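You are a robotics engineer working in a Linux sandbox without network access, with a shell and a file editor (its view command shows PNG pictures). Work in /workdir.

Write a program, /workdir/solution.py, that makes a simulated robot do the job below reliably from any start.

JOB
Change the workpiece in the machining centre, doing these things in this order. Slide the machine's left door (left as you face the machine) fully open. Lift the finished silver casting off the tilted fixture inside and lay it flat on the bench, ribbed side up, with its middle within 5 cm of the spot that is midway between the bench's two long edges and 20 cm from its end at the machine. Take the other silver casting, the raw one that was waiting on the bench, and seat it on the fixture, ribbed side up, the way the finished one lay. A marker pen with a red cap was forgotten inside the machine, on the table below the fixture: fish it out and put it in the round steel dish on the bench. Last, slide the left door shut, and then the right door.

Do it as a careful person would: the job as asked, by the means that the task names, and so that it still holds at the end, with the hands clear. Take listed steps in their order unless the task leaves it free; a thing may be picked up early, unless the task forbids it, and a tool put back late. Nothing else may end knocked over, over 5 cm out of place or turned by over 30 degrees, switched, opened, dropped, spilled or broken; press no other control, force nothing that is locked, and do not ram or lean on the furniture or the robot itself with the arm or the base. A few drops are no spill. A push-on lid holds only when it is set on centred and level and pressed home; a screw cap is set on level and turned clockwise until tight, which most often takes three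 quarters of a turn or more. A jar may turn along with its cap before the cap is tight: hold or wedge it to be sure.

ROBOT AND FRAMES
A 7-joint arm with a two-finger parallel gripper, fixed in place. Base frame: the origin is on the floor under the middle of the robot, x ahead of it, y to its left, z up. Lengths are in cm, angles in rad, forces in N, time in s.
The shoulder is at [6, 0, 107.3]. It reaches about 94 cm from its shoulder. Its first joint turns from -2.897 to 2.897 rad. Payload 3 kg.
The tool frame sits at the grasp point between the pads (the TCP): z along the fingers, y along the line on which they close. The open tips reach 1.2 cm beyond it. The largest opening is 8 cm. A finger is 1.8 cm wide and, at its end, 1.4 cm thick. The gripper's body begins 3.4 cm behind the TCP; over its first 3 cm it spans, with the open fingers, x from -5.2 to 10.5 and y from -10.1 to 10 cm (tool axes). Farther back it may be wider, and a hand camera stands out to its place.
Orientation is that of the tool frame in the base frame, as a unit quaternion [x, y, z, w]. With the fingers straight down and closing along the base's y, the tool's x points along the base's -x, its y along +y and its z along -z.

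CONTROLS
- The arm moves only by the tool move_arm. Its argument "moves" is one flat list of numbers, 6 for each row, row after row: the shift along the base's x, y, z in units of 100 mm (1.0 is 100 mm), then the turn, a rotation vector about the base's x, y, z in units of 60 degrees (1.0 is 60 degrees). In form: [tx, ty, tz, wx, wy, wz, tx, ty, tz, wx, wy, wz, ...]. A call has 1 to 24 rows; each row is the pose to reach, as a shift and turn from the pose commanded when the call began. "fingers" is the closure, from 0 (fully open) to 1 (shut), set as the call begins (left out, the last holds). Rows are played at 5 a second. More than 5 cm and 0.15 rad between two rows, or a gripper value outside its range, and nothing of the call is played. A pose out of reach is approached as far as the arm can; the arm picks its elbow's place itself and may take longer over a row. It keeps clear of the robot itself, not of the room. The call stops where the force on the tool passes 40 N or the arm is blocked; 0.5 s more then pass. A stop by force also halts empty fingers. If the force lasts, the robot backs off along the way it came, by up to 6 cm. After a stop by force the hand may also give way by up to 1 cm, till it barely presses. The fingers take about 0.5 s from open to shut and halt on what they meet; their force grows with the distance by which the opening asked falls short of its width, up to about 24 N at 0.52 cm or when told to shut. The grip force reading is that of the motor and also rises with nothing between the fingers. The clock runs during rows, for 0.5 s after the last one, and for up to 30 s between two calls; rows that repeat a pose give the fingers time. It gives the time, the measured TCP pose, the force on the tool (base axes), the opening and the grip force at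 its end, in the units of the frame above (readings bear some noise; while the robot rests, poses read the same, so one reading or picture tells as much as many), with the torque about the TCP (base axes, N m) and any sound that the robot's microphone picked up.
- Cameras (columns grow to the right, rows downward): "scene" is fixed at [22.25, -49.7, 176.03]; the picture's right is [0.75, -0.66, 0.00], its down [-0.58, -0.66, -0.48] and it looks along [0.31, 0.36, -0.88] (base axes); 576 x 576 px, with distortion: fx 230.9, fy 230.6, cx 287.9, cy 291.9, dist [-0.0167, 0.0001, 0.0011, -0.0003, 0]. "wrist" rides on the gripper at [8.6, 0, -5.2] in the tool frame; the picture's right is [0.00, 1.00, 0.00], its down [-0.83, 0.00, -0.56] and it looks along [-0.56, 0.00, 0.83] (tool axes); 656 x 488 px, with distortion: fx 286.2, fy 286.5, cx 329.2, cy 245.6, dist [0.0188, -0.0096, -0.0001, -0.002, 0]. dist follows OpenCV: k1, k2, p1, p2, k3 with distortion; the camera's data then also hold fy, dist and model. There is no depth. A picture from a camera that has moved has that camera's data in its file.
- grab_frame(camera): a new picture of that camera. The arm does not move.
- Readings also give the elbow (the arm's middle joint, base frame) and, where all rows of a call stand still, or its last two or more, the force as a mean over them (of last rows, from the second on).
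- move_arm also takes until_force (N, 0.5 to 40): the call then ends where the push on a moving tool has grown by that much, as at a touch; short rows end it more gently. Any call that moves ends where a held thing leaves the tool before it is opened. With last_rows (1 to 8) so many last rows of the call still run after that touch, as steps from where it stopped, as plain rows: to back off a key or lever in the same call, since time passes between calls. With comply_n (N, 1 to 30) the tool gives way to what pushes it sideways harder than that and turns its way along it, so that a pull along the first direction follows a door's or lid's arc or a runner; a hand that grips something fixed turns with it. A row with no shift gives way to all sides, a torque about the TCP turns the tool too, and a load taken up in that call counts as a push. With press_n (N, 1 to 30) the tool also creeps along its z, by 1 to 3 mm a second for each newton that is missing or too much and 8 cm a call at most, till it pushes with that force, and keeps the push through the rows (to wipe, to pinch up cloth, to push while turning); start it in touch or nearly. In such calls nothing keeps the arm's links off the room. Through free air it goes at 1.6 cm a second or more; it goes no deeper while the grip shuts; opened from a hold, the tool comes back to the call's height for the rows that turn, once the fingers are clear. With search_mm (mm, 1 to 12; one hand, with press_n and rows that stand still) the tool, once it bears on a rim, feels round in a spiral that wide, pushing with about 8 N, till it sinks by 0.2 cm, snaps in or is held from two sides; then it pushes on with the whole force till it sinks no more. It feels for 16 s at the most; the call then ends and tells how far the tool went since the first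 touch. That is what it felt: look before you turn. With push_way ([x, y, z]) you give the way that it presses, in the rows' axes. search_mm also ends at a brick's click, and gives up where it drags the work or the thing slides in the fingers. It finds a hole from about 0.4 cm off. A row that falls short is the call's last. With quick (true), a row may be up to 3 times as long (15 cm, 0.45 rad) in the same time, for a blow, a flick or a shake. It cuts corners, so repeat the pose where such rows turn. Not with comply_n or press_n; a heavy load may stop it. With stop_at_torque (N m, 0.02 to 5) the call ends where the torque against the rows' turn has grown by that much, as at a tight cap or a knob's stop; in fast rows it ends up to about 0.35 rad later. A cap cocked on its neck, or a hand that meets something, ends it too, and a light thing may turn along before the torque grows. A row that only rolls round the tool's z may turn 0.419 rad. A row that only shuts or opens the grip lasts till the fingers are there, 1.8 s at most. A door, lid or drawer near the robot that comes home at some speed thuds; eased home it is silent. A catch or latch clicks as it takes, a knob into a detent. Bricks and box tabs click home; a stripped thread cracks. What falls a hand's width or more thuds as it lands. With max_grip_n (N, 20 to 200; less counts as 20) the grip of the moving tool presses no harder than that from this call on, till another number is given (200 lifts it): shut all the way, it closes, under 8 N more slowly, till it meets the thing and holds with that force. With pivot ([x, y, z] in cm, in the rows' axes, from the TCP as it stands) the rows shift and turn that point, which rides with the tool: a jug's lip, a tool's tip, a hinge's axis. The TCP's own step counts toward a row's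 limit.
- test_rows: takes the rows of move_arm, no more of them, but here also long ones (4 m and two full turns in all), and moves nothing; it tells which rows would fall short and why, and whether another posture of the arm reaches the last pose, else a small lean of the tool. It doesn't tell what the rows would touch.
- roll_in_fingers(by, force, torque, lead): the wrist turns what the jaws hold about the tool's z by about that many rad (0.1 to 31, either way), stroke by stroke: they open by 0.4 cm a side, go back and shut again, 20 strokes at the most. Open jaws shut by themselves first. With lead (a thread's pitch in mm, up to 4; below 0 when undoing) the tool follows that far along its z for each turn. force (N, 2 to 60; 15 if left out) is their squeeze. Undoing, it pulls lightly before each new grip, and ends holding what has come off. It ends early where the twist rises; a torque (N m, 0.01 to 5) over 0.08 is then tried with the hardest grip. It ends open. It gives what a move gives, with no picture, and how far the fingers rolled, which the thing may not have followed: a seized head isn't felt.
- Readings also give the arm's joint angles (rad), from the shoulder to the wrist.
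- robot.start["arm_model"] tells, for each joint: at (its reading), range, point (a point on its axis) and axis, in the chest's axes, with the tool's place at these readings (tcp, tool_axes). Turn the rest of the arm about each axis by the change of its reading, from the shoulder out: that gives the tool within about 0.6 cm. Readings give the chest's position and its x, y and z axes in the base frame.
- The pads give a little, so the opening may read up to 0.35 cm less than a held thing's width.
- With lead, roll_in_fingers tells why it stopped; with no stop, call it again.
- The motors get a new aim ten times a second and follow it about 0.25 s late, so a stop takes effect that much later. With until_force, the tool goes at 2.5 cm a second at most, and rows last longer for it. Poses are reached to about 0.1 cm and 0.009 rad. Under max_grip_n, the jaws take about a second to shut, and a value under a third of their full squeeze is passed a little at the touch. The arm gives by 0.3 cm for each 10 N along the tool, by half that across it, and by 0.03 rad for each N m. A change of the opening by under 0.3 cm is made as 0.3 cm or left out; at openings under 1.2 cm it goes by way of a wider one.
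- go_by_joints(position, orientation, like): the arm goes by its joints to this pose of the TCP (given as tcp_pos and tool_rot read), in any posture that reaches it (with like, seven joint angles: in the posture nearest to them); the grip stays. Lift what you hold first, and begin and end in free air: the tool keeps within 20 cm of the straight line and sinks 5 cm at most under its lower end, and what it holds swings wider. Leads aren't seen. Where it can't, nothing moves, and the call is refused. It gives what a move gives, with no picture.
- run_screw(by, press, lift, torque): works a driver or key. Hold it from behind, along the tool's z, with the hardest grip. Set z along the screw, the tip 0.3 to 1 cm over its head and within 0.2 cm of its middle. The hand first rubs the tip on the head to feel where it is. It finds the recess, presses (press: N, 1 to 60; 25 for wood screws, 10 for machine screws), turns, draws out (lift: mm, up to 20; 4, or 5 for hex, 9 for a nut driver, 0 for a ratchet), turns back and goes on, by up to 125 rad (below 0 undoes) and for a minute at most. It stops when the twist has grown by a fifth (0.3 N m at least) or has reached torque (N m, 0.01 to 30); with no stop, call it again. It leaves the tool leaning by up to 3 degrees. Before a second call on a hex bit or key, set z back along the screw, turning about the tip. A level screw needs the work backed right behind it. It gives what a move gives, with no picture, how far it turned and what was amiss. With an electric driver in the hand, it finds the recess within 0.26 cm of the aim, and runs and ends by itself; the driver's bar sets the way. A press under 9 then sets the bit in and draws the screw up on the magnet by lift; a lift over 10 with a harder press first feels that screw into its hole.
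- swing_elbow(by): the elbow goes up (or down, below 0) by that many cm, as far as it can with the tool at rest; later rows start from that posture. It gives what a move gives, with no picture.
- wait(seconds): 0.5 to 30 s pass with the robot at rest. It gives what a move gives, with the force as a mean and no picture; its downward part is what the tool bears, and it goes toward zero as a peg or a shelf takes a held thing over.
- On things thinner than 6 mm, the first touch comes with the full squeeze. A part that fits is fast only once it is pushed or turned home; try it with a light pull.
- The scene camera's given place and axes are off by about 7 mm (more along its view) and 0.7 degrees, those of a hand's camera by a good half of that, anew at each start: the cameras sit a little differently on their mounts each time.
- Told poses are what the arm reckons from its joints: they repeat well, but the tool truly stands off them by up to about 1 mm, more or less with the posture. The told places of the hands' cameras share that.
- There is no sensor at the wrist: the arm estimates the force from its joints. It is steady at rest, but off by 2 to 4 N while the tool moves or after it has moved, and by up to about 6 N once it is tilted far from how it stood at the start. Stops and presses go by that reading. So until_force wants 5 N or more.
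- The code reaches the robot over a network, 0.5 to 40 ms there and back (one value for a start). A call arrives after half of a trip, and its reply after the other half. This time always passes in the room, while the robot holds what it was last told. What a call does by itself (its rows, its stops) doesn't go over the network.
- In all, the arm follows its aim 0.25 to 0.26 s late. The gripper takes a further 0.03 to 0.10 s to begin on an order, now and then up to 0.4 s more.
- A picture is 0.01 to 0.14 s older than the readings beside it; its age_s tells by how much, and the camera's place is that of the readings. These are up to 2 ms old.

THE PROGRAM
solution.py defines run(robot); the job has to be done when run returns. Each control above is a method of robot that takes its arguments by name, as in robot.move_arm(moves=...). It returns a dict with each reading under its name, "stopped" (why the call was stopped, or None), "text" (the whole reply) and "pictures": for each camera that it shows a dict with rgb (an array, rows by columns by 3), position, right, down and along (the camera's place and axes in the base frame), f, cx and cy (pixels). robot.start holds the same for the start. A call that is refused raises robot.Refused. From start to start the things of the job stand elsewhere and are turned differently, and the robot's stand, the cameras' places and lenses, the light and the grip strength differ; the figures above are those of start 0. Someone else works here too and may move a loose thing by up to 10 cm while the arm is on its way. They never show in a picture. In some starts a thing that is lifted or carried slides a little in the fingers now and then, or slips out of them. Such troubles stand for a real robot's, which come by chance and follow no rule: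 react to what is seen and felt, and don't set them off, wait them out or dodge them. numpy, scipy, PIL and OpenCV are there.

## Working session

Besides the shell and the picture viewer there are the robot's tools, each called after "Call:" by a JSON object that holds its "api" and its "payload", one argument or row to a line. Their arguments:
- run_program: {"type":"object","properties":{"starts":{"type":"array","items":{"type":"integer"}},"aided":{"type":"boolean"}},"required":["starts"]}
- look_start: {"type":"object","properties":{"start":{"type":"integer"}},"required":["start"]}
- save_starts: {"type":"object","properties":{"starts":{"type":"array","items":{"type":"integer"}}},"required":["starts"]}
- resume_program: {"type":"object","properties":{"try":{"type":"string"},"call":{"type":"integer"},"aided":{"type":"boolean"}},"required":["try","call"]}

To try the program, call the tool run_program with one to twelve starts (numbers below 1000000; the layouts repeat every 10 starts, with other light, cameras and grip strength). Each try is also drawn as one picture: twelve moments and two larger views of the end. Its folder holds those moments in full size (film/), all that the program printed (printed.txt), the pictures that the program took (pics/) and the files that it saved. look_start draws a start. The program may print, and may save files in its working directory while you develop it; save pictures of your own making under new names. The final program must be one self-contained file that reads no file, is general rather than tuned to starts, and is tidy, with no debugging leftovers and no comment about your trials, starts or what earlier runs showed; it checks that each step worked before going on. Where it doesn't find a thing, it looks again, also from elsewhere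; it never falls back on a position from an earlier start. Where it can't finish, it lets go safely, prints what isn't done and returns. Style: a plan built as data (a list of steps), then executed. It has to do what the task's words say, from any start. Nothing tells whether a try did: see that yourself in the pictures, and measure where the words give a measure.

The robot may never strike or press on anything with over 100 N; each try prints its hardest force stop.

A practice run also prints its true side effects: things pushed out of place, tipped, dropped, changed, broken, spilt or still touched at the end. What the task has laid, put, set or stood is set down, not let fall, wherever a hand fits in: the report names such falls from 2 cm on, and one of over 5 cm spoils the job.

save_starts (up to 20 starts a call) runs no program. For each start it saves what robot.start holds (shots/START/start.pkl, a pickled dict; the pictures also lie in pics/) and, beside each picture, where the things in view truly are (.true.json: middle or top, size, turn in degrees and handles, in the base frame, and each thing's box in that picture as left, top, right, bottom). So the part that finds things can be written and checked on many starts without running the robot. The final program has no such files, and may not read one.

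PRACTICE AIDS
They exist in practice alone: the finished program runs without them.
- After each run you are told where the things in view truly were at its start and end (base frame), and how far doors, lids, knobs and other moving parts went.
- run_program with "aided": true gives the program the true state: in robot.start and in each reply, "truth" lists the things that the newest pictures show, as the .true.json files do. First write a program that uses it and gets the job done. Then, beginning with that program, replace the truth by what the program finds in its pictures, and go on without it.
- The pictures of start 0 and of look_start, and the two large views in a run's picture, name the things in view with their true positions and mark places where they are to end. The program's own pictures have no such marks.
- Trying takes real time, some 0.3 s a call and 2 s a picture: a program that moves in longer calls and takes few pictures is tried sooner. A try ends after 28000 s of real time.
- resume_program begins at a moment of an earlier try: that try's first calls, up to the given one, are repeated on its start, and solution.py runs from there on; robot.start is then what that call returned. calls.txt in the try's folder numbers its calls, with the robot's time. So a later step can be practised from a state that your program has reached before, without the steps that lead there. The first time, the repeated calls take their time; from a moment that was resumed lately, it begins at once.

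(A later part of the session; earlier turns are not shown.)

Call:
{"api": "run_program", "payload": {
  "starts": [0,2,5,11,14,18],
  "aided": true
}}

```text
start 0: the program crashed; ended at 6 s after 5 calls; force stops 0; side effects: cover doesn't lie flat; picture: runs/008_start0/film.png
truly, at the start (base frame, cm): left machine door middle [62.4, 6.0, 145.3], slid to 0.0 (shut 0.0, open 44.8); timing cover casting middle [78.7, -37.9, 125.5], turned -135.0 degrees; robot bench top [36.4, 105.0, 72.0], turned -135.0 degrees; raw timing cover middle [19.1, 70.1, 73.5], turned -135.0 degrees; fixture seat top [79.3, -38.6, 124.3], turned -135.0 degrees; marker pen middle [57.6, -32.3, 92.9], turned 45.0 degrees; chip dish middle [47.4, 34.6, 74.1], turned -135.0 degrees; right machine door middle [-8.3, -64.7, 145.3], slid to 44.8 (shut 0.0, open 44.8); front fixture clamp middle [61.1, -30.6, 117.7], turned to 72.0 degrees (shut 0.0, open 72.0)
truly, at the end (base frame, cm): left machine door middle [62.4, 6.0, 145.3], slid to 0.0 (shut 0.0, open 44.8); timing cover casting middle [78.7, -37.9, 125.5], turned -135.0 degrees; fixture seat top [79.3, -38.6, 124.3], turned -135.0 degrees; marker pen middle [57.6, -32.3, 92.9], turned 45.0 degrees; chip dish middle [47.4, 34.6, 74.1], turned -135.0 degrees; right machine door middle [-8.3, -64.7, 145.3], slid to 44.8 (shut 0.0, open 44.8)
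truly, parts that move: left machine door slides from 0 (shut) to 448 (open) mm: 0 at the start, 0 to 0 on the way, 0 at the end; right machine door slides from 0 (shut) to 448 (open) mm: 448 at the start, 448 to 448 on the way, 448 at the end; front fixture clamp turns from 0 (shut) to 72 (open) degrees: 72 at the start, 72 to 72 on the way, 72 at the end
  #1 move_ t=1.5 [23.59, -9.59, 148.01] F [1.2, -0.2, -1.3] w 8.01 q [-0.37 -0.65 -0.04  1.51 -0.04  2.28  0.08]  
  #2 move_ t=3.2 [18.74, -15.36, 147.96] F [0.8, 0.0, 0.6] w 8.01 q [-0.6  -0.78 -0.08  1.64 -0.09  2.11  0.06]  
  #3 move_ t=5.1 [27.04, -20.71, 152.43] F [-2.0, 1.7, 0.3] w 8.01 q [-0.48 -0.89 -0.19  1.87  0.09  1.4  -0.32]  
  #4 wait t=6.1 [27.0, -20.72, 152.42] F [-0.8, 0.7, -0.4] w 8.01 q [-0.48 -0.89 -0.19  1.87  0.09  1.4  -0.32]  
Traceback (most recent call last):
  File "solution.py", line 506, in run
    for eye,roll in [((25,0,150),0),((38,-4,150),35),((38,0,150),-35)]: a.look_from(viewpoint(P(*eye),seat,roll))
                                                                        ~~~~~~~~~~~^^^^^^^^^^^^^^^^^^^^^^^^^^^^^^
  File "solution.py", line 465, in look_from
    return self.look()
           ~~~~~~~~~^^
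  File "solution.py", line 460, in look
    picture = self.robot.grab_frame(camera="wrist")["pictures"]["wrist"]
              ~~~~~~~~~~~~~~~~~~~~~^^^^^^^^^^^^^^^^
  File "solution.py", line 492, in g
    p['T']=pose(s.last['tcp_pos'],Rotation.from_quat(s.last['tool_rot']).as_matrix()); p['mount']=getattr(s,'arm',None) and s.arm.mount_error
                                                                                                                            ^^^^^^^^^^^^^^^^^
AttributeError: 'function' object has no attribute 'mount_error'

start 2: the program crashed; ended at 8 s after 5 calls; force stops 0; side effects: cover doesn't lie flat; picture: runs/008_start2/film.png
truly, at the start (base frame, cm): left machine door middle [62.4, 13.1, 145.3], slid to 0.0 (shut 0.0, open 44.8); timing cover casting middle [78.7, -30.8, 125.5], turned -135.0 degrees; robot bench top [36.4, 112.1, 72.0], turned -135.0 degrees; raw timing cover middle [24.2, 80.7, 73.5], turned 39.0 degrees; fixture seat top [79.3, -31.5, 124.3], turned -135.0 degrees; marker pen middle [61.9, -24.0, 92.9], turned -86.0 degrees; chip dish middle [47.4, 41.7, 74.1], turned -135.0 degrees; right machine door middle [-8.3, -57.6, 145.3], slid to 44.8 (shut 0.0, open 44.8)
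truly, at the end (base frame, cm): left machine door middle [62.4, 13.1, 145.3], slid to 0.0 (shut 0.0, open 44.8); timing cover casting middle [78.7, -30.8, 125.5], turned -135.0 degrees; raw timing cover middle [24.2, 80.7, 73.5], turned 39.0 degrees; fixture seat top [79.3, -31.5, 124.3], turned -135.0 degrees; marker pen middle [61.9, -24.0, 92.9], turned -86.0 degrees; chip dish middle [47.4, 41.7, 74.1], turned -135.0 degrees; right machine door middle [-8.3, -57.6, 145.3], slid to 44.8 (shut 0.0, open 44.8)
truly, parts that move: left machine door slides from 0 (shut) to 448 (open) mm: 0 at the start, 0 to 0 on the way, 0 at the end; right machine door slides from 0 (shut) to 448 (open) mm: 448 at the start, 448 to 448 on the way, 448 at the end
  #1 move_ t=1.7 [21.6, 12.5, 147.94] F [0.8, 1.2, -1.4] w 8.0 q [ 0.84 -0.65 -0.06  1.51 -0.04  2.28  0.08]  
  #2 move_ t=4.7 [18.83, -15.33, 148.0] F [0.5, -0.4, -0.4] w 8.0 q [ 0.33 -0.9  -0.25  1.59 -0.45  2.27  0.64]  
  #3 move_ t=6.6 [26.93, -13.54, 152.5] F [2.2, 1.7, 0.6] w 8.0 q [ 0.57 -1.12 -0.19  1.87 -0.68  1.68  0.41]  
  #4 wait t=7.6 [27.0, -13.6, 152.5] F [0.0, 2.5, 0.6] w 8.0 q [ 0.57 -1.12 -0.2   1.87 -0.68  1.68  0.41]  
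Traceback (most recent call last):
  File "solution.py", line 506, in run
    for eye,roll in [((25,0,150),0),((38,-4,150),35),((38,0,150),-35)]: a.look_from(viewpoint(P(*eye),seat,roll))
                                                                        ~~~~~~~~~~~^^^^^^^^^^^^^^^^^^^^^^^^^^^^^^
  File "solution.py", line 465, in look_from
    return self.look()
           ~~~~~~~~~^^
  File "solution.py", line 460, in look
    picture = self.robot.grab_frame(camera="wrist")["pictures"]["wrist"]
              ~~~~~~~~~~~~~~~~~~~~~^^^^^^^^^^^^^^^^
  File "solution.py", line 492, in g
    p['T']=pose(s.last['tcp_pos'],Rotation.from_quat(s.last['tool_rot']).as_matrix()); p['mount']=getattr(s,'arm',None) and s.arm.mount_error
                                                                                                                            ^^^^^^^^^^^^^^^^^
AttributeError: 'function' object has no attribute 'mount_error'

start 5: the program crashed; ended at 7 s after 5 calls; force stops 0; side effects: cover doesn't lie flat; picture: runs/008_start5/film.png
truly, at the start (base frame, cm): left machine door middle [62.4, 13.1, 145.3], slid to 0.0 (shut 0.0, open 44.8); timing cover casting middle [78.7, -30.8, 125.5], turned -135.0 degrees; robot bench top [36.4, 112.1, 72.0], turned -135.0 degrees; raw timing cover middle [19.1, 77.2, 73.5], turned -135.0 degrees; fixture seat top [79.3, -31.5, 124.3], turned -135.0 degrees; marker pen middle [62.6, -21.0, 92.9], turned -114.0 degrees; chip dish middle [47.4, 41.7, 74.1], turned -135.0 degrees; right machine door middle [-8.3, -57.6, 145.3], slid to 44.8 (shut 0.0, open 44.8)
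truly, at the end (base frame, cm): left machine door middle [62.4, 13.1, 145.3], slid to 0.0 (shut 0.0, open 44.8); timing cover casting middle [78.7, -30.8, 125.5], turned -135.0 degrees; robot bench top [36.4, 112.1, 72.0], turned -135.0 degrees; raw timing cover middle [19.1, 77.2, 73.5], turned -135.0 degrees; fixture seat top [79.3, -31.5, 124.3], turned -135.0 degrees; marker pen middle [62.6, -21.0, 92.9], turned -114.0 degrees; chip dish middle [47.4, 41.7, 74.1], turned -135.0 degrees; right machine door middle [-8.3, -57.6, 145.3], slid to 44.8 (shut 0.0, open 44.8)
truly, parts that move: left machine door slides from 0 (shut) to 448 (open) mm: 0 at the start, 0 to 0 on the way, 0 at the end; right machine door slides from 0 (shut) to 448 (open) mm: 448 at the start, 448 to 448 on the way, 448 at the end
  #1 move_ t=1.5 [22.73, 10.94, 147.92] F [0.9, 1.1, 0.5] w 8.01 q [ 0.65 -0.65 -0.03  1.52 -0.02  2.28  0.04]  
  #2 move_ t=4.4 [18.86, -15.35, 148.02] F [1.1, 0.7, -0.7] w 8.01 q [ 0.2  -0.87 -0.24  1.59 -0.39  2.24  0.55]  
  #3 move_ t=6.3 [26.91, -13.56, 152.49] F [0.3, 0.8, 0.1] w 8.01 q [ 0.41 -1.1  -0.19  1.89 -0.58  1.6   0.34]  
  #4 wait t=7.4 [26.9, -13.56, 152.5] F [0.0, 1.1, 0.6] w 8.01 q [ 0.41 -1.1  -0.19  1.89 -0.58  1.6   0.34]  
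Traceback (most recent call last):
  File "solution.py", line 506, in run
    for eye,roll in [((25,0,150),0),((38,-4,150),35),((38,0,150),-35)]: a.look_from(viewpoint(P(*eye),seat,roll))
                                                                        ~~~~~~~~~~~^^^^^^^^^^^^^^^^^^^^^^^^^^^^^^
  File "solution.py", line 465, in look_from
    return self.look()
           ~~~~~~~~~^^
  File "solution.py", line 460, in look
    picture = self.robot.grab_frame(camera="wrist")["pictures"]["wrist"]
              ~~~~~~~~~~~~~~~~~~~~~^^^^^^^^^^^^^^^^
  File "solution.py", line 492, in g
    p['T']=pose(s.last['tcp_pos'],Rotation.from_quat(s.last['tool_rot']).as_matrix()); p['mount']=getattr(s,'arm',None) and s.arm.mount_error
                                                                                                                            ^^^^^^^^^^^^^^^^^
AttributeError: 'function' object has no attribute 'mount_error'

start 11: the program crashed; ended at 6 s after 5 calls; force stops 0; side effects: cover doesn't lie flat; picture: runs/008_start11/film.png
truly, at the start (base frame, cm): left machine door middle [62.4, 6.0, 145.3], slid to 0.0 (shut 0.0, open 44.8); timing cover casting middle [78.7, -37.9, 125.5], turned -135.0 degrees; robot bench top [36.4, 105.0, 72.0], turned -135.0 degrees; raw timing cover middle [26.0, 75.8, 73.5], turned -49.0 degrees; fixture seat top [79.3, -38.6, 124.3], turned -135.0 degrees; marker pen middle [55.6, -36.8, 92.9], turned -2.0 degrees; chip dish middle [47.4, 34.6, 74.1], turned -135.0 degrees; right machine door middle [-8.3, -64.7, 145.3], slid to 44.8 (shut 0.0, open 44.8)
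truly, at the end (base frame, cm): left machine door middle [62.4, 6.0, 145.3], slid to 0.0 (shut 0.0, open 44.8); timing cover casting middle [78.7, -37.9, 125.5], turned -135.0 degrees; robot bench top [36.4, 105.0, 72.0], turned -135.0 degrees; raw timing cover middle [26.0, 75.8, 73.5], turned -49.0 degrees; fixture seat top [79.3, -38.6, 124.3], turned -135.0 degrees; marker pen middle [55.6, -36.8, 92.9], turned -2.0 degrees; chip dish middle [47.4, 34.6, 74.1], turned -135.0 degrees; right machine door middle [-8.3, -64.7, 145.3], slid to 44.8 (shut 0.0, open 44.8)
truly, parts that move: left machine door slides from 0 (shut) to 448 (open) mm: 0 at the start, 0 to 0 on the way, 0 at the end; right machine door slides from 0 (shut) to 448 (open) mm: 448 at the start, 448 to 448 on the way, 448 at the end
  #1 move_ t=0.9 [25.99, 0.15, 147.95] F [1.8, -1.4, 0.8] w 8.0 q [ 0.01 -0.65  0.    1.51  0.    2.28  0.  ]  
  #2 move_ t=2.8 [18.78, -15.27, 148.03] F [1.2, -1.6, 1.1] w 8.0 q [-0.26 -0.81 -0.16  1.63 -0.22  2.14  0.27]  
  #3 move_ t=4.7 [27.0, -20.73, 152.46] F [-1.8, -0.5, -1.3] w 8.0 q [-0.04 -0.97 -0.29  1.86 -0.26  1.43 -0.06]  
  #4 wait t=5.8 [27.0, -20.74, 152.46] F [-1.7, -0.4, -1.0] w 8.0 q [-0.04 -0.98 -0.29  1.86 -0.26  1.43 -0.05]  
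Traceback (most recent call last):
  File "solution.py", line 506, in run
    for eye,roll in [((25,0,150),0),((38,-4,150),35),((38,0,150),-35)]: a.look_from(viewpoint(P(*eye),seat,roll))
                                                                        ~~~~~~~~~~~^^^^^^^^^^^^^^^^^^^^^^^^^^^^^^
  File "solution.py", line 465, in look_from
    return self.look()
           ~~~~~~~~~^^
  File "solution.py", line 460, in look
    picture = self.robot.grab_frame(camera="wrist")["pictures"]["wrist"]
              ~~~~~~~~~~~~~~~~~~~~~^^^^^^^^^^^^^^^^
  File "solution.py", line 492, in g
    p['T']=pose(s.last['tcp_pos'],Rotation.from_quat(s.last['tool_rot']).as_matrix()); p['mount']=getattr(s,'arm',None) and s.arm.mount_error
                                                                                                                            ^^^^^^^^^^^^^^^^^
AttributeError: 'function' object has no attribute 'mount_error'

start 14: the program crashed; ended at 6 s after 5 calls; force stops 0; side effects: cover doesn't lie flat; picture: runs/008_start14/film.png
truly, at the start (base frame, cm): left machine door middle [62.4, 13.1, 145.3], slid to 0.0 (shut 0.0, open 44.8); timing cover casting middle [78.7, -30.8, 125.5], turned -135.0 degrees; robot bench top [36.4, 112.1, 72.0], turned -135.0 degrees; raw timing cover middle [19.1, 77.2, 73.5], turned -135.0 degrees; fixture seat top [79.3, -31.5, 124.3], turned -135.0 degrees; marker pen middle [69.9, -16.8, 92.9], turned 178.0 degrees; chip dish middle [47.4, 41.7, 74.1], turned -135.0 degrees; right machine door middle [-8.3, -57.6, 145.3], slid to 44.8 (shut 0.0, open 44.8); front fixture clamp middle [61.2, -23.5, 117.7], turned to 72.0 degrees (shut 0.0, open 72.0); front piston rod middle [62.3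, -25.6, 111.7], slid to 1.33 (shut 0.0, open 1.3)
truly, at the end (base frame, cm): left machine door middle [62.4, 13.1, 145.3], slid to 0.0 (shut 0.0, open 44.8); timing cover casting middle [78.7, -30.8, 125.5], turned -135.0 degrees; robot bench top [36.4, 112.1, 72.0], turned -135.0 degrees; raw timing cover middle [19.1, 77.2, 73.5], turned -135.0 degrees; fixture seat top [79.3, -31.5, 124.3], turned -135.0 degrees; marker pen middle [69.9, -16.8, 92.9], turned 178.0 degrees; chip dish middle [47.4, 41.7, 74.1], turned -135.0 degrees; right machine door middle [-8.3, -57.6, 145.3], slid to 44.8 (shut 0.0, open 44.8)
truly, parts that move: left machine door slides from 0 (shut) to 448 (open) mm: 0 at the start, 0 to 0 on the way, 0 at the end; right machine door slides from 0 (shut) to 448 (open) mm: 448 at the start, 448 to 448 on the way, 448 at the end; front fixture clamp turns from 0 (shut) to 72 (open) degrees: 72 at the start, 72 to 72 on the way, 72 at the end; front piston rod slides from 0 (shut) to 13 (open) mm: 13.3 at the start, 13.3 to 13.3 on the way, 13.3 at the end
  #1 move_ t=1.7 [22.07, -11.98, 147.97] F [-1.3, -1.4, -2.0] w 8.01 q [-0.49 -0.65 -0.05  1.51 -0.04  2.28  0.08]  
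  #2 move_ t=2.7 [18.86, -15.29, 148.0] F [-0.5, -0.1, -2.3] w 8.01 q [-0.54 -0.78 -0.1   1.63 -0.11  2.12  0.1 ]  
  #3 move_ t=5.0 [26.91, -13.59, 152.51] F [-2.2, -1.3, -1.4] w 8.01 q [-0.17 -1.01 -0.14  1.92 -0.14  1.44 -0.02]  
  #4 wait t=6.0 [26.89, -13.64, 152.48] F [-2.4, -1.5, -1.2] w 8.01 q [-0.17 -1.02 -0.14  1.92 -0.14  1.44 -0.02]  
Traceback (most recent call last):
  File "solution.py", line 506, in run
    for eye,roll in [((25,0,150),0),((38,-4,150),35),((38,0,150),-35)]: a.look_from(viewpoint(P(*eye),seat,roll))
                                                                        ~~~~~~~~~~~^^^^^^^^^^^^^^^^^^^^^^^^^^^^^^
  File "solution.py", line 465, in look_from
    return self.look()
           ~~~~~~~~~^^
  File "solution.py", line 460, in look
    picture = self.robot.grab_frame(camera="wrist")["pictures"]["wrist"]
              ~~~~~~~~~~~~~~~~~~~~~^^^^^^^^^^^^^^^^
  File "solution.py", line 492, in g
    p['T']=pose(s.last['tcp_pos'],Rotation.from_quat(s.last['tool_rot']).as_matrix()); p['mount']=getattr(s,'arm',None) and s.arm.mount_error
                                                                                                                            ^^^^^^^^^^^^^^^^^
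AttributeError: 'function' object has no attribute 'mount_error'

start 18: the program crashed; ended at 5 s after 5 calls; force stops 0; side effects: cover doesn't lie flat; picture: runs/008_start18/film.png
truly, at the start (base frame, cm): left machine door middle [62.4, 6.0, 145.3], slid to 0.0 (shut 0.0, open 44.8); timing cover casting middle [78.7, -37.9, 125.5], turned -135.0 degrees; robot bench top [36.4, 105.0, 72.0], turned -135.0 degrees; raw timing cover middle [19.1, 70.1, 73.5], turned -135.0 degrees; fixture seat top [79.3, -38.6, 124.3], turned -135.0 degrees; marker pen middle [69.2, -24.8, 92.9], turned 127.0 degrees; chip dish middle [47.4, 34.6, 74.1], turned -135.0 degrees; right machine door middle [-8.3, -64.7, 145.3], slid to 44.8 (shut 0.0, open 44.8)
truly, at the end (base frame, cm): left machine door middle [62.4, 6.0, 145.3], slid to 0.0 (shut 0.0, open 44.8); timing cover casting middle [78.7, -37.9, 125.5], turned -135.0 degrees; fixture seat top [79.3, -38.6, 124.3], turned -135.0 degrees; marker pen middle [69.2, -24.8, 92.9], turned 127.0 degrees; chip dish middle [47.4, 34.6, 74.1], turned -135.0 degrees; right machine door middle [-8.3, -64.7, 145.3], slid to 44.8 (shut 0.0, open 44.8)
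truly, parts that move: left machine door slides from 0 (shut) to 448 (open) mm: 0 at the start, 0 to 0 on the way, 0 at the end; right machine door slides from 0 (shut) to 448 (open) mm: 448 at the start, 448 to 448 on the way, 448 at the end
  #1 move_ t=1.3 [23.75, -9.35, 147.91] F [-1.6, 0.0, -1.2] w 8.01 q [-0.44 -0.65 -0.02  1.51 -0.01  2.28  0.03]  
  #2 move_ t=2.4 [18.83, -15.26, 148.12] F [-0.7, 1.3, -1.8] w 8.01 q [-0.62 -0.78 -0.08  1.63 -0.08  2.11  0.05]  
  #3 move_ t=4.4 [26.87, -20.8, 152.46] F [-1.4, 1.4, -0.7] w 8.01 q [-0.53 -0.88 -0.18  1.86  0.12  1.41 -0.35]  
  #4 wait t=5.4 [26.88, -20.78, 152.43] F [-1.0, 1.3, -0.3] w 8.01 q [-0.53 -0.88 -0.18  1.87  0.12  1.41 -0.35]  
Traceback (most recent call last):
  File "solution.py", line 506, in run
    for eye,roll in [((25,0,150),0),((38,-4,150),35),((38,0,150),-35)]: a.look_from(viewpoint(P(*eye),seat,roll))
                                                                        ~~~~~~~~~~~^^^^^^^^^^^^^^^^^^^^^^^^^^^^^^
  File "solution.py", line 465, in look_from
    return self.look()
           ~~~~~~~~~^^
  File "solution.py", line 460, in look
    picture = self.robot.grab_frame(camera="wrist")["pictures"]["wrist"]
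              ~~~~~~~~~~~~~~~~~~~~~^^^^^^^^^^^^^^^^
  File "solution.py", line 492, in g
    p['T']=pose(s.last['tcp_pos'],Rotation.from_quat(s.last['tool_rot']).as_matrix()); p['mount']=getattr(s,'arm',None) and s.arm.mount_error
                                                                                                                            ^^^^^^^^^^^^^^^^^
AttributeError: 'function' object has no attribute 'mount_error'
```

```bash
cd /workdir; ls; ls dev src runs; cat dev/hooks.py; cat dev/mk.sh; cat dev/e6.py
```

```text
dev
pics
runs
shots
solution.py
src
start0
v
dev:
base.py
cal0.pkl
e1.py
e2.py
e3.py
e4.py
e5.py
e6.py
hooks.py
lib.py
mk.sh
sheet.py
t1.py
t2.py
t3.py
t4.py
t5.py
t6.py
t7.py

runs:
002_start1
003_start0
004_start0
005_start0
006_start0
007_start0
008_start0
008_start11
008_start14
008_start18
008_start2
008_start5

src:
a_geometry.py
b_vision.py
c_casting.py
f_arm.py

# ======== development hooks (not part of the final program)
import pickle as _pk, time as _tm
np.set_printoptions(precision=2,suppress=True,linewidth=200)
TRUTH={}
def six(D): return np.r_[D[:3,3],np.degrees(rotation_between(np.eye(4),D))]
class Spy:
    def __init__(s,r): s.r=r; s.start=r.start; s.Refused=r.Refused; s.n=0; s.last=r.start; s.note(r.start)
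    def note(s,r):
        for t in r.get('truth') or []:
            o=TRUTH.get(t['name'])
            if o and 'centre' in t and t['name'] in ('raw timing cover','marker pen','chip dish','timing cover casting') and (np.linalg.norm(np.subtract(o['centre'],t['centre']))>0.15): print('      truth:',t['name'],t['centre'],t.get('yaw'),t.get('tilt'))
            TRUTH[t['name']]=t
    def __getattr__(s,name):
        f=getattr(s.r,name)
        def g(**k):
            r=f(**k); s.n+=1; s.note(r)
            if name=='grab_frame':
                p=dict(r['pictures'][k['camera']]); p['truth']=dict(TRUTH); p['width']=s.last['gripper_width']
                p['T']=pose(s.last['tcp_pos'],Rotation.from_quat(s.last['tool_rot']).as_matrix()); p['mount']=getattr(s,'arm',None) and s.arm.mount_error
                p['machine']=getattr(getattr(s,'job',None),'machine',None)
                _pk.dump(p,open('%s%03d.pkl'%(k['camera'][0],s.n),'wb')); print('  #%d picture'%s.n)
            elif 'tcp_pos' in r:
                s.last=r
                if name!='wait' or 1: print('  #%d %s t=%.1f'%(s.n,name[:5],r['time']),r['tcp_pos'],'F',r['force'],'w',r['gripper_width'],'q',np.array(r['joint angles']),(r['stopped'] or '')[:70],' '.join(l for l in r['text'].split('\n') if 'sound' in l or 'heard' in l))
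            return r
        return g
#!/bin/bash
cat /workdir/src/[a-z]_*.py "$@" > /workdir/solution.py
def run(robot):
    robot=Spy(robot); a=Arm(robot); c=TRUTH['timing cover casting']['centre']
    m=flat([c[0],c[1],0],-45); P=lambda *p: apply(m,np.array(p,float)-[82.45,28.85,0])
    seat=P(82.45,28.85,125.5)
    a.move(hand([*(SHOULDER+20*toward(bearing(a.tool[:3,3])))[:2],148],bearing(a.tool[:3,3])))
    a.move(hand([*(SHOULDER+20*toward(-50))[:2],148],-45,10))
    for eye,roll in [((25,0,150),0),((38,-4,150),35),((38,0,150),-35)]: a.look_from(viewpoint(P(*eye),seat,roll))
    a.move(viewpoint(P(18,0,150),seat))
    a.look_from(viewpoint(P(14,-24,150),P(35,-30,128)))
    a.look_from(viewpoint(P(14,-10,152),P(35,-36,132)))
    a.move(viewpoint(P(14,0,150),P(35,0,128)))
    a.look_from(viewpoint(P(14,26,148),P(35,26,128)))
    a.look_from(viewpoint(P(14,45,148),P(35,45,128)))
    a.look_from(viewpoint(P(0,52,128),P(-2,85,72)))
    a.raise_elbow()
    a.look_from(viewpoint(P(-18,56,112),P(-12,85,72)))
    a.look_from(viewpoint(P(-22,45,115),P(-34,68,72)))
    a.look_from(viewpoint(P(2,42,105),P(9,58,72)))
    a.overview()
```

```bash
cd /workdir; cat src/a_geometry.py src/b_vision.py src/c_casting.py src/f_arm.py; cat dev/lib.py dev/sheet.py
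```

```text
"""Change the workpiece in the machining centre.

The job is the list of steps in PLAN, at the end of this file. Lengths are in cm
and poses are 4 x 4 matrices. The program knows the shapes of the machine and of
the castings; where anything stands is measured with the cameras.
"""
import itertools
import math

import cv2
import numpy as np
from scipy.ndimage import maximum_filter
from scipy.optimize import least_squares
from scipy.spatial.transform import Rotation


class StepFailed(Exception):
    """A step could not be finished."""


# ------------------------------------------------------------------ geometry

def unit(v):
    v = np.asarray(v, float)
    return v / np.linalg.norm(v, axis=-1, keepdims=True)


def pose(position, rotation=np.eye(3)):
    T = np.eye(4)
    T[:3, :3], T[:3, 3] = rotation, position
    return T


def shift(x=0.0, y=0.0, z=0.0):
    return pose([x, y, z])


def turn(axis, degrees):
    return pose([0, 0, 0], Rotation.from_euler(axis, degrees, degrees=True).as_matrix())


def twist(six):
    """The pose given by a shift and a rotation vector."""
    return pose(six[:3], Rotation.from_rotvec(six[3:]).as_matrix())


def inverse(T):
    return np.linalg.inv(T)


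def apply(T, points):
    return np.asarray(points, float) @ T[:3, :3].T + T[:3, 3]


def rotation_between(A, B):
    return Rotation.from_matrix(B[:3, :3] @ A[:3, :3].T).as_rotvec()


def gap(A, B):
    """Distance (cm) and angle (degrees) between two poses."""
    return (np.linalg.norm(B[:3, 3] - A[:3, 3]),
            math.degrees(np.linalg.norm(rotation_between(A, B))))


def heading(v):
    return math.degrees(math.atan2(v[1], v[0]))


def toward(degrees):
    return np.array([math.cos(math.radians(degrees)), math.sin(math.radians(degrees)), 0.0])


def wrap(degrees):
    return (degrees + 180) % 360 - 180


def flat(position, yaw):
    return pose(position) @ turn("z", yaw)


def hand(position, yaw, pitch=0.0, roll=0.0):
    """Tool pose: fingers pitched from straight down toward yaw, camera behind them."""
    return flat(position, yaw) @ turn("y", 180 - pitch) @ turn("z", roll)


def backed(T, distance):
    return T @ shift(z=-distance)


def span(low, high, step):
    return np.arange(low, high + step / 2, step)


def shifts(xs, ys, zs=(0.0,)):
    poses = np.tile(np.eye(4), (len(xs) * len(ys) * len(zs), 1, 1))
    poses[:, :3, 3] = list(itertools.product(xs, ys, zs))
    return poses


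def turns(axis, angles):
    return np.array([turn(axis, a) for a in angles])


def combine(*sets):
    """All products of one pose from each set."""
    poses = np.eye(4)[None]
    for more in sets:
        poses = (poses[:, None] @ np.reshape(more, (1, -1, 4, 4))).reshape(-1, 4, 4)
    return poses


# -------------------------------------------------------------------- vision
# A shape is an array of points on a thing's edges: x, y, z and the edge's direction.

def circle(x, y, z, radius, spacing):
    a = np.linspace(0, 2 * math.pi, max(8, round(2 * math.pi * radius / spacing)), endpoint=False)
    cos, sin = np.cos(a), np.sin(a)
    return np.c_[x + radius * cos, y + radius * sin, z + 0 * a, -sin, cos, 0 * a]


def line(a, b, spacing):
    a, b = np.array(a, float), np.array(b, float)
    count = max(1, round(np.linalg.norm(b - a) / spacing))
    t = (np.arange(count)[:, None] + 0.5) / count
    return np.c_[a + t * (b - a), np.tile(unit(b - a), (count, 1))]


class View:
    """A picture with its camera."""

    def __init__(self, picture, jaws=None):
        self.rgb = np.asarray(picture["rgb"], np.float32)
        self.grey = np.log(self.rgb.mean(axis=2) + 12)
        axes = np.column_stack([picture[k] for k in ("right", "down", "along")])
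        self.told = pose(picture["position"], Rotation.from_matrix(axes).as_matrix())
        self.place = self.told
        self.focal = np.array([picture["f"], picture.get("fy", picture["f"])])
        self.middle = np.array([picture["cx"], picture["cy"]])
        self.dist = np.array(picture.get("dist", [0] * 5), float)
        self.free = np.zeros(self.grey.shape, np.uint8)
        self.free[3:-3, 3:-3] = 1
        if jaws is not None:
            self.hide_fingers(jaws)
        self.fields = {}

    def hide_fingers(self, jaws):
        for side in (-1, 1):
            outline = [(jaws * 14 - 22, 334), (jaws * 14 + 62, 334), (jaws * 25 + 135, 488),
                       (jaws * 22, 488), (jaws * 14 - 18, 420)]
            corners = [(self.middle[0] + side * x, y) for x, y in outline]
            cv2.fillPoly(self.free, [np.int32(corners)], 0)

    def corrected(self, mount_error):
        self.place = self.told @ twist(mount_error)
        return self

    def project(self, points):
        c = (points - self.place[:3, 3]) @ self.place[:3, :3]
        depth = np.maximum(c[..., 2], 1e-3)
        x, y = np.clip(c[..., 0] / depth, -2, 2), np.clip(c[..., 1] / depth, -2, 2)
        k1, k2, p1, p2, k3 = self.dist
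        r = x * x + y * y
        g = 1 + r * (k1 + r * (k2 + r * k3))
        return self.middle + self.focal * np.stack(
            [x * g + 2 * p1 * x * y + p2 * (r + 2 * x * x),
             y * g + p1 * (r + 2 * y * y) + 2 * p2 * x * y], axis=-1)

    def scale(self, point):
        """Pixels per cm at a point."""
        return self.focal[0] / np.linalg.norm(point - self.place[:3, 3])

    @staticmethod
    def sample(image, pixels):
        at = pixels.reshape(-1, 2).astype(np.float32)
        rows = np.pad(at, ((0, -len(at) % 1024), (0, 0))).reshape(-1, 1024, 2)
        values = cv2.remap(image, rows, None, cv2.INTER_LINEAR).reshape(rows.size // 2, -1)
        return values[:len(at)].reshape(pixels.shape[:-1] + image.shape[2:])

    def sees(self, pixels):
        return self.sample(self.free, pixels) > 0

    def edges_at(self, poses, shape):
        """Where a shape's edge points fall in the picture, and their normals there."""
        R, t = poses[..., :3, :3], poses[..., None, :3, 3]
        points = shape[:, :3] @ np.swapaxes(R, -1, -2) + t
        tangents = shape[:, 3:] @ np.swapaxes(R, -1, -2)
        pixels = self.project(points)
        along = self.project(points + 0.02 * tangents) - pixels + 1e-9
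        return pixels, unit(along[..., ::-1] * [1, -1])

    def edge_field(self, blur):
        """Strength and doubled direction of the edges, so that their sign does not count."""
        if blur not in self.fields:
            smooth = cv2.GaussianBlur(self.grey, (0, 0), max(0.7, blur / 2))
            gx, gy = (cv2.Sobel(smooth, -1, dx, 1 - dx, scale=1 / 8) for dx in (1, 0))
            norm = gx * gx + gy * gy + (0.03 / max(1, blur / 2)) ** 2
            field = np.dstack([gx * gx - gy * gy, 2 * gx * gy]) / norm[..., None]
            self.fields[blur] = cv2.GaussianBlur(field * self.free[..., None], (0, 0), blur)
        return self.fields[blur]

    def match(self, poses, shape, blur):
        """How well the picture's edges bear out the shape at each pose (up to 1)."""
        scores = []
        for some in np.array_split(poses, 1 + len(poses) * len(shape) // 200000):
            pixels, n = self.edges_at(some, shape)
            field = self.sample(self.edge_field(blur), pixels)
            agree = (field[..., 0] * (n[..., 0] ** 2 - n[..., 1] ** 2)
                     + field[..., 1] * 2 * n[..., 0] * n[..., 1])
            scores.append(agree.mean(axis=1))
        return np.concatenate(scores)

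    def measure(self, T, shape, reach):
        """The nearest clear edge, within reach pixels, for each of the shape's points."""
        pixels, n = self.edges_at(T, shape)
        seen = self.sees(pixels)
        steps = span(-reach - 1, reach + 1, 0.5)
        across = pixels[:, None] + steps[:, None] * n[:, None]
        along = (n[:, ::-1] * [1, -1])[:, None]
        profile = sum(self.sample(self.grey, across + k * along) for k in (-1, 0, 1)) / 3
        slope = np.abs(profile[:, 2:] - profile[:, :-2])
        peak = (slope[:, 1:-1] >= slope[:, :-2]) & (slope[:, 1:-1] > slope[:, 2:])
        merit = np.sqrt(slope[:, 1:-1]) * peak * np.exp(-(steps[2:-2] / reach) ** 2)
        best, i = merit.argmax(axis=1) + 1, np.arange(len(pixels))
        left, top, right = slope[i, best - 1], slope[i, best], slope[i, best + 1]
        offset = steps[best + 1] + 0.25 * (right - left) / np.maximum(2 * top - left - right, 1e-6)
        found = seen & (merit.max(axis=1) > 0) & (top > 0.035)
        return shape[found, :3], (pixels + offset[:, None] * n)[found], n[found], seen.sum()

    def misfit(self, T, measured):
        points, pixels, normals, _ = measured
        return ((self.project(apply(T, points)) - pixels) * normals).sum(axis=1)


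def peaks(scores, count):
    """Indices of the best local maxima of a grid of scores."""
    tops = np.flatnonzero(scores == maximum_filter(scores, 5))
    return tops[np.argsort(-scores.ravel()[tops])[:count]]


def fit_pose(view, shape, T, reaches):
    """Draw a pose onto the picture's edges. Returns it and the share of points that fit."""
    for reach in reaches:
        measured = view.measure(T, shape, reach)
        if len(measured[0]) < 40:
            return T, 0.0
        step = least_squares(lambda s: view.misfit(T @ twist(s), measured), np.zeros(6),
                             loss="cauchy", f_scale=reach / 4, x_scale=[1, 1, 1, 0.1, 0.1, 0.1])
        T = T @ twist(step.x)
    return T, (np.abs(step.fun) < reach / 3).sum() / measured[3]


# --------------------------------------------------------------- the casting
# Its frame lies at the middle of its bounding box, with z out of the ribbed side.

HALF_THICKNESS = 1.5
BORE = (-1.91, -0.98)
OUTLINE = np.array([
    (-2.36, 16.16), (-0.34, 16.16), (0.66, 12.03), (8.39, 6.01), (13.44, 4.88), (17.89, -2.76),
    (17.87, -6.44), (14.95, -8.42), (8.07, -9.96), (8.07, -13.93), (3.6, -16.25), (-0.86, -16.25),
    (-2.65, -12.58), (-8.69, -7.59), (-13.75, -4.96), (-17.86, -4.55)])
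BOLT_HOLES = [
    (-1.23, 14.82), (-0.02, 10.83), (4.09, 7.83), (7.9, 4.75), (12.59, 3.73), (16.6, -4.35),
    (14.9, -7.04), (7.0, -9.27), (6.7, -13.17), (3.11, -10.79), (-1.52, -11.81), (-7.74, -6.71),
    (-15.87, -3.61), (-11.36, 2.0), (-6.43, 8.81), (8.91, -3.96)]
BORE_RINGS = [(3.9, 1.45), (5.01, 1.48), (7.89, 1.08), (8.41, 0.88)]  # radius, z
CUPS = [  # x, y, z, radii
    (12.31, -0.96, 1.26, (2.78, 3.3)), (1.08, -14.02, 1.31, (1.02, 1.64)),
    (-0.71, -10.48, 0.65, (0.53, 1.02))]
RIBS = [  # from, to, z, half width
    ((6.0, -5.16), (15.5, -4.97), 1.03, 0.27), ((6.0, -7.02), (13.5, -7.31), 0.42, 0.15),
    ((4.15, -8.31), (5.03, -14.31), 0.84, 0.15),
    *[(BORE + 5.3 * toward(a)[:2], BORE + 7.2 * toward(a)[:2], 0.62, 0.15)
      for a in 17.25 + 45 * np.arange(8)]]


def wall_edges(a, b, z, offsets, spacing):
    a, b = np.append(a, z), np.append(b, z)
    normal = np.cross([0, 0, 1.0], unit(b - a))
    return [line(a + d * normal, b + d * normal, spacing) for d in offsets]


def casting_shape(spacing):
    parts = [circle(*BORE, z, r, spacing) for r, z in BORE_RINGS]
    parts += [circle(x, y, 1.24, r, spacing * 0.6) for x, y in BOLT_HOLES for r in (0.34, 0.91)]
    parts += [circle(x, y, z, r, spacing) for x, y, z, radii in CUPS for r in radii]
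    for a, b in zip(OUTLINE, np.roll(OUTLINE, -1, axis=0)):
        parts += wall_edges(a, b, 1.21, (0, -0.65), spacing)
    for a, b, z, half in RIBS:
        parts += wall_edges(a, b, z, (-half, half), spacing)
    return np.vstack(parts)


CASTING = casting_shape(0.45)
CASTING_SPARSE = CASTING[::4]
BORE_ONLY = np.vstack([circle(0, 0, z, r, 1.5) for r, z in BORE_RINGS])
FROM_BORE = shift(-BORE[0], -BORE[1])


def settle_casting(view, T):
    """Fit the casting from a pose that is within a few millimetres."""
    pixels = view.scale(T[:3, 3])
    return fit_pose(view, CASTING, T, [max(2.0, k * pixels) for k in (0.35, 0.25, 0.15, 0.12)])


def best_casting(view, poses, blur, tries=4):
    """Fit the casting from the few poses that the picture bears out best."""
    order = np.argsort(-view.match(poses, CASTING_SPARSE, blur))
    return max((settle_casting(view, poses[i]) for i in order[:tries]), key=lambda fit: fit[1])


def search_casting(view, xs, ys, z, tilt, yaws):
    """The casting anywhere in an area: first its bore, then its turn. Returns pose and score."""
    lean = turn("x", tilt)
    places = shifts(xs, ys, [z + apply(lean, [*BORE, 0])[2]])
    slopes = np.arange(yaws[0] + 10, yaws[-1], 20) if tilt else [0]
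    scores = np.max([view.match(places @ turn("z", a) @ lean, BORE_ONLY, 1.5) for a in slopes], 0)
    bores = places[peaks(scores.reshape(len(xs), len(ys)), 8)]
    poses = combine(bores, turns("z", yaws), lean @ FROM_BORE)
    found = []
    for T in poses[np.argsort(-view.match(poses, CASTING_SPARSE, 1.5))[:5]]:
        near = span(-0.6, 0.6, 0.3)
        close = combine(pose(T[:3, 3]), shifts(near, near), turns("z", span(-2, 2, 1)),
                        pose([0, 0, 0], T[:3, :3]))
        scores = view.match(close, CASTING, 0.7)
        found.append((close[scores.argmax()], scores.max()))
    return max(found, key=lambda fit: fit[1])


def casting_near(view, T, reach):
    """The casting within about reach cm of a pose."""
    near = span(-reach, reach, reach / 5)
    poses = combine(T, shifts(near, near, near[1::2]), turns("z", span(-1.5, 1.5, 1.5)))
    return best_casting(view, poses, max(1.0, round(reach / 8 * view.scale(T[:3, 3]))), tries=2)


def casting_in_fingers(view, tool, held):
    """The casting in the grip, where it may have swung, sunk or slid along its ring."""
    along_ring = combine(inverse(FROM_BORE), turns("z", span(-21, 21, 1.5)), FROM_BORE)
    poses = combine(tool, turns("y", span(-24, 24, 1.5)), shifts([0], [0], span(-0.6, 1.2, 0.2)),
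                    held, along_ring)
    return max(settle_casting(view, tool @ held), best_casting(view, poses, 4.0),
               key=lambda fit: fit[1])


# ------------------------------------------------------------------- the arm

SHOULDER = np.array([6.0, 0.0, 107.3])
OPENING = 8.0
CAMERA = pose([8.6, 0, -5.2]) @ turn("y", -34.2) @ turn("z", 90)  # in the tool frame
ROWS_PER_CALL = 24


def bearing(position):
    """The heading of a place as seen from the shoulder."""
    return heading(np.asarray(position) - SHOULDER)


def radius(position):
    return np.linalg.norm((np.asarray(position) - SHOULDER)[:2])


def lean_and_yaw(T):
    """A tool pose's lean from straight down, and its yaw on the turn that the wrist can make."""
    axis = np.cross([0, 0, -1.0], T[:3, 2]) + 1e-12
    lean = unit(axis) * math.acos(np.clip(-T[2, 2], -1, 1))
    yaw = heading(Rotation.from_rotvec(-lean).apply(-T[:3, 0]))
    return lean, bearing(T[:3, 3]) + 43 - wrap(bearing(T[:3, 3]) - yaw + 43)


def wrist_turn(T):
    """About what the last joint reads at a pose, in degrees."""
    return bearing(T[:3, 3]) - lean_and_yaw(T)[1]


def stretch(T):
    """Distance from the shoulder to the wrist; the arm is straight at 71.9 cm."""
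    joint = apply(T, [0, 0, -20.7]) - SHOULDER
    along = joint @ T[:3, 2]
    return math.hypot(along, math.sqrt(joint @ joint - along ** 2) - 8.8)


def reachable(T):
    return stretch(T) < 71.1 and -192 < wrist_turn(T) < 100


def viewpoint(eye, target, roll=0.0):
    """The tool pose that shows a target, above the fingers, to a camera at eye."""
    ray = unit(np.asarray(target, float) - eye)
    T = hand([0, 0, 0], heading(ray), math.degrees(math.acos(-ray[2])) - 24)
    T = twist(np.r_[0, 0, 0, ray * math.radians(roll)]) @ T
    return pose(eye - apply(T, CAMERA[:3, 3])) @ T


def waypoints(A, B, step):
    """Poses from A to B, each at most step cm, and a like turn, from the last."""
    (lean_a, yaw_a), (lean_b, yaw_b) = lean_and_yaw(A), lean_and_yaw(B)
    angle = math.hypot(np.linalg.norm(lean_b - lean_a), math.radians(yaw_b - yaw_a))
    count = max(1, math.ceil(max(gap(A, B)[0] / step, angle / min(0.125, 0.04 * step))))
    return [twist(np.r_[A[:3, 3] + t * (B[:3, 3] - A[:3, 3]), lean_a + t * (lean_b - lean_a)])
            @ hand([0, 0, 0], yaw_a + t * (yaw_b - yaw_a)) for t in np.arange(1, count + 1) / count]


class Arm:
    """The robot's controls, in poses."""

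    def __init__(self, robot):
        self.robot = robot
        self.reading = robot.start
        self.mount_error = np.zeros(6)

    @property
    def tool(self):
        return pose(self.reading["tcp_pos"], Rotation.from_quat(self.reading["tool_rot"]).as_matrix())

    @property
    def jaws(self):
        return self.reading["gripper_width"]

    @property
    def force(self):
        return np.array(self.reading["force"])

    def glide(self, *targets, step=4.0, **options):
        """Move through the targets. Returns why the robot stopped early, if it did."""
        path = [self.tool, *targets]
        rows = [T for A, B in zip(path, path[1:]) for T in waypoints(A, B, step)]
        while rows:
            start, moves = self.tool, []
            if gap(start, rows[0])[0] > 4.8 or gap(start, rows[0])[1] > 8.3:
                return "the arm fell behind its path"
            for T in rows[:ROWS_PER_CALL]:
                moves += [*(T[:3, 3] - start[:3, 3]) / 10, *rotation_between(start, T) * 3 / math.pi]
            self.reading = self.robot.move_arm(moves=[float(v) for v in moves], **options)
            if self.reading["stopped"]:
                return self.reading["stopped"]
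            rows = rows[ROWS_PER_CALL:]
        return None

    def move(self, *targets, step=4.0):
        """Move through free air and check that the hand got there."""
        stopped = self.glide(*targets, step=step)
        distance, angle = gap(self.tool, targets[-1])
        if stopped or distance > 1.5 or angle > 5:
            raise StepFailed(stopped or "the arm fell short of a pose")

    def feel(self, target, force, step=0.4):
        """Move slowly, up to a touch. Tells whether there was one."""
        return bool(self.glide(target, step=step, until_force=force))

    def set_jaws(self, width):
        self.reading = self.robot.move_arm(moves=[0.0] * 18, fingers=float(1 - width / OPENING))
        return self.jaws

    def rest(self):
        self.reading = self.robot.wait(seconds=0.5)

    def look(self):
        """A picture from the hand's camera, with the arm at rest."""
        self.rest()
        picture = self.robot.grab_frame(camera="wrist")["pictures"]["wrist"]
        return View(picture, self.jaws).corrected(self.mount_error)

    def look_from(self, T):
        self.move(T)
        return self.look()

    def overview(self):
        return View(self.robot.grab_frame(camera="scene")["pictures"]["scene"])

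    def raise_elbow(self):
        self.reading = self.robot.swing_elbow(by=30)

import pickle,sys,glob,json,time
for f in sorted(glob.glob('/workdir/src/[a-z]_*.py')): exec(compile(open(f).read(),f,'exec'))
np.set_printoptions(precision=2,suppress=True,linewidth=170)
L=lambda f:pickle.load(open('/workdir/runs/'+f+'.pkl','rb'))
def six(D): return np.r_[D[:3,3],np.degrees(rotation_between(np.eye(4),D))]
import sys,pickle,numpy as np,cv2
# sheet.py out cols scale files...
out,cols,sc=sys.argv[1],int(sys.argv[2]),float(sys.argv[3]); ims=[]
g=1.0
for f in sys.argv[4:]:
    if f.startswith('g='): g=float(f[2:]); continue
    im=pickle.load(open(f,'rb'))['rgb'][:,:,::-1] if f.endswith('pkl') else cv2.imread(f)
    im=(255*(im/255.)**g).astype(np.uint8)
    im=cv2.resize(im,None,fx=sc,fy=sc,interpolation=cv2.INTER_CUBIC if sc>1 else cv2.INTER_AREA)
    cv2.putText(im,f.split('/')[-1][:-4],(4,14),0,0.5,(0,255,255),1); ims.append(im)
h=max(i.shape[0] for i in ims); w=max(i.shape[1] for i in ims)
S=np.zeros((h*((len(ims)+cols-1)//cols),w*cols,3),np.uint8)
for k,i in enumerate(ims): S[k//cols*h:k//cols*h+i.shape[0],k%cols*w:k%cols*w+i.shape[1]]=i
cv2.imwrite(out,S)
```

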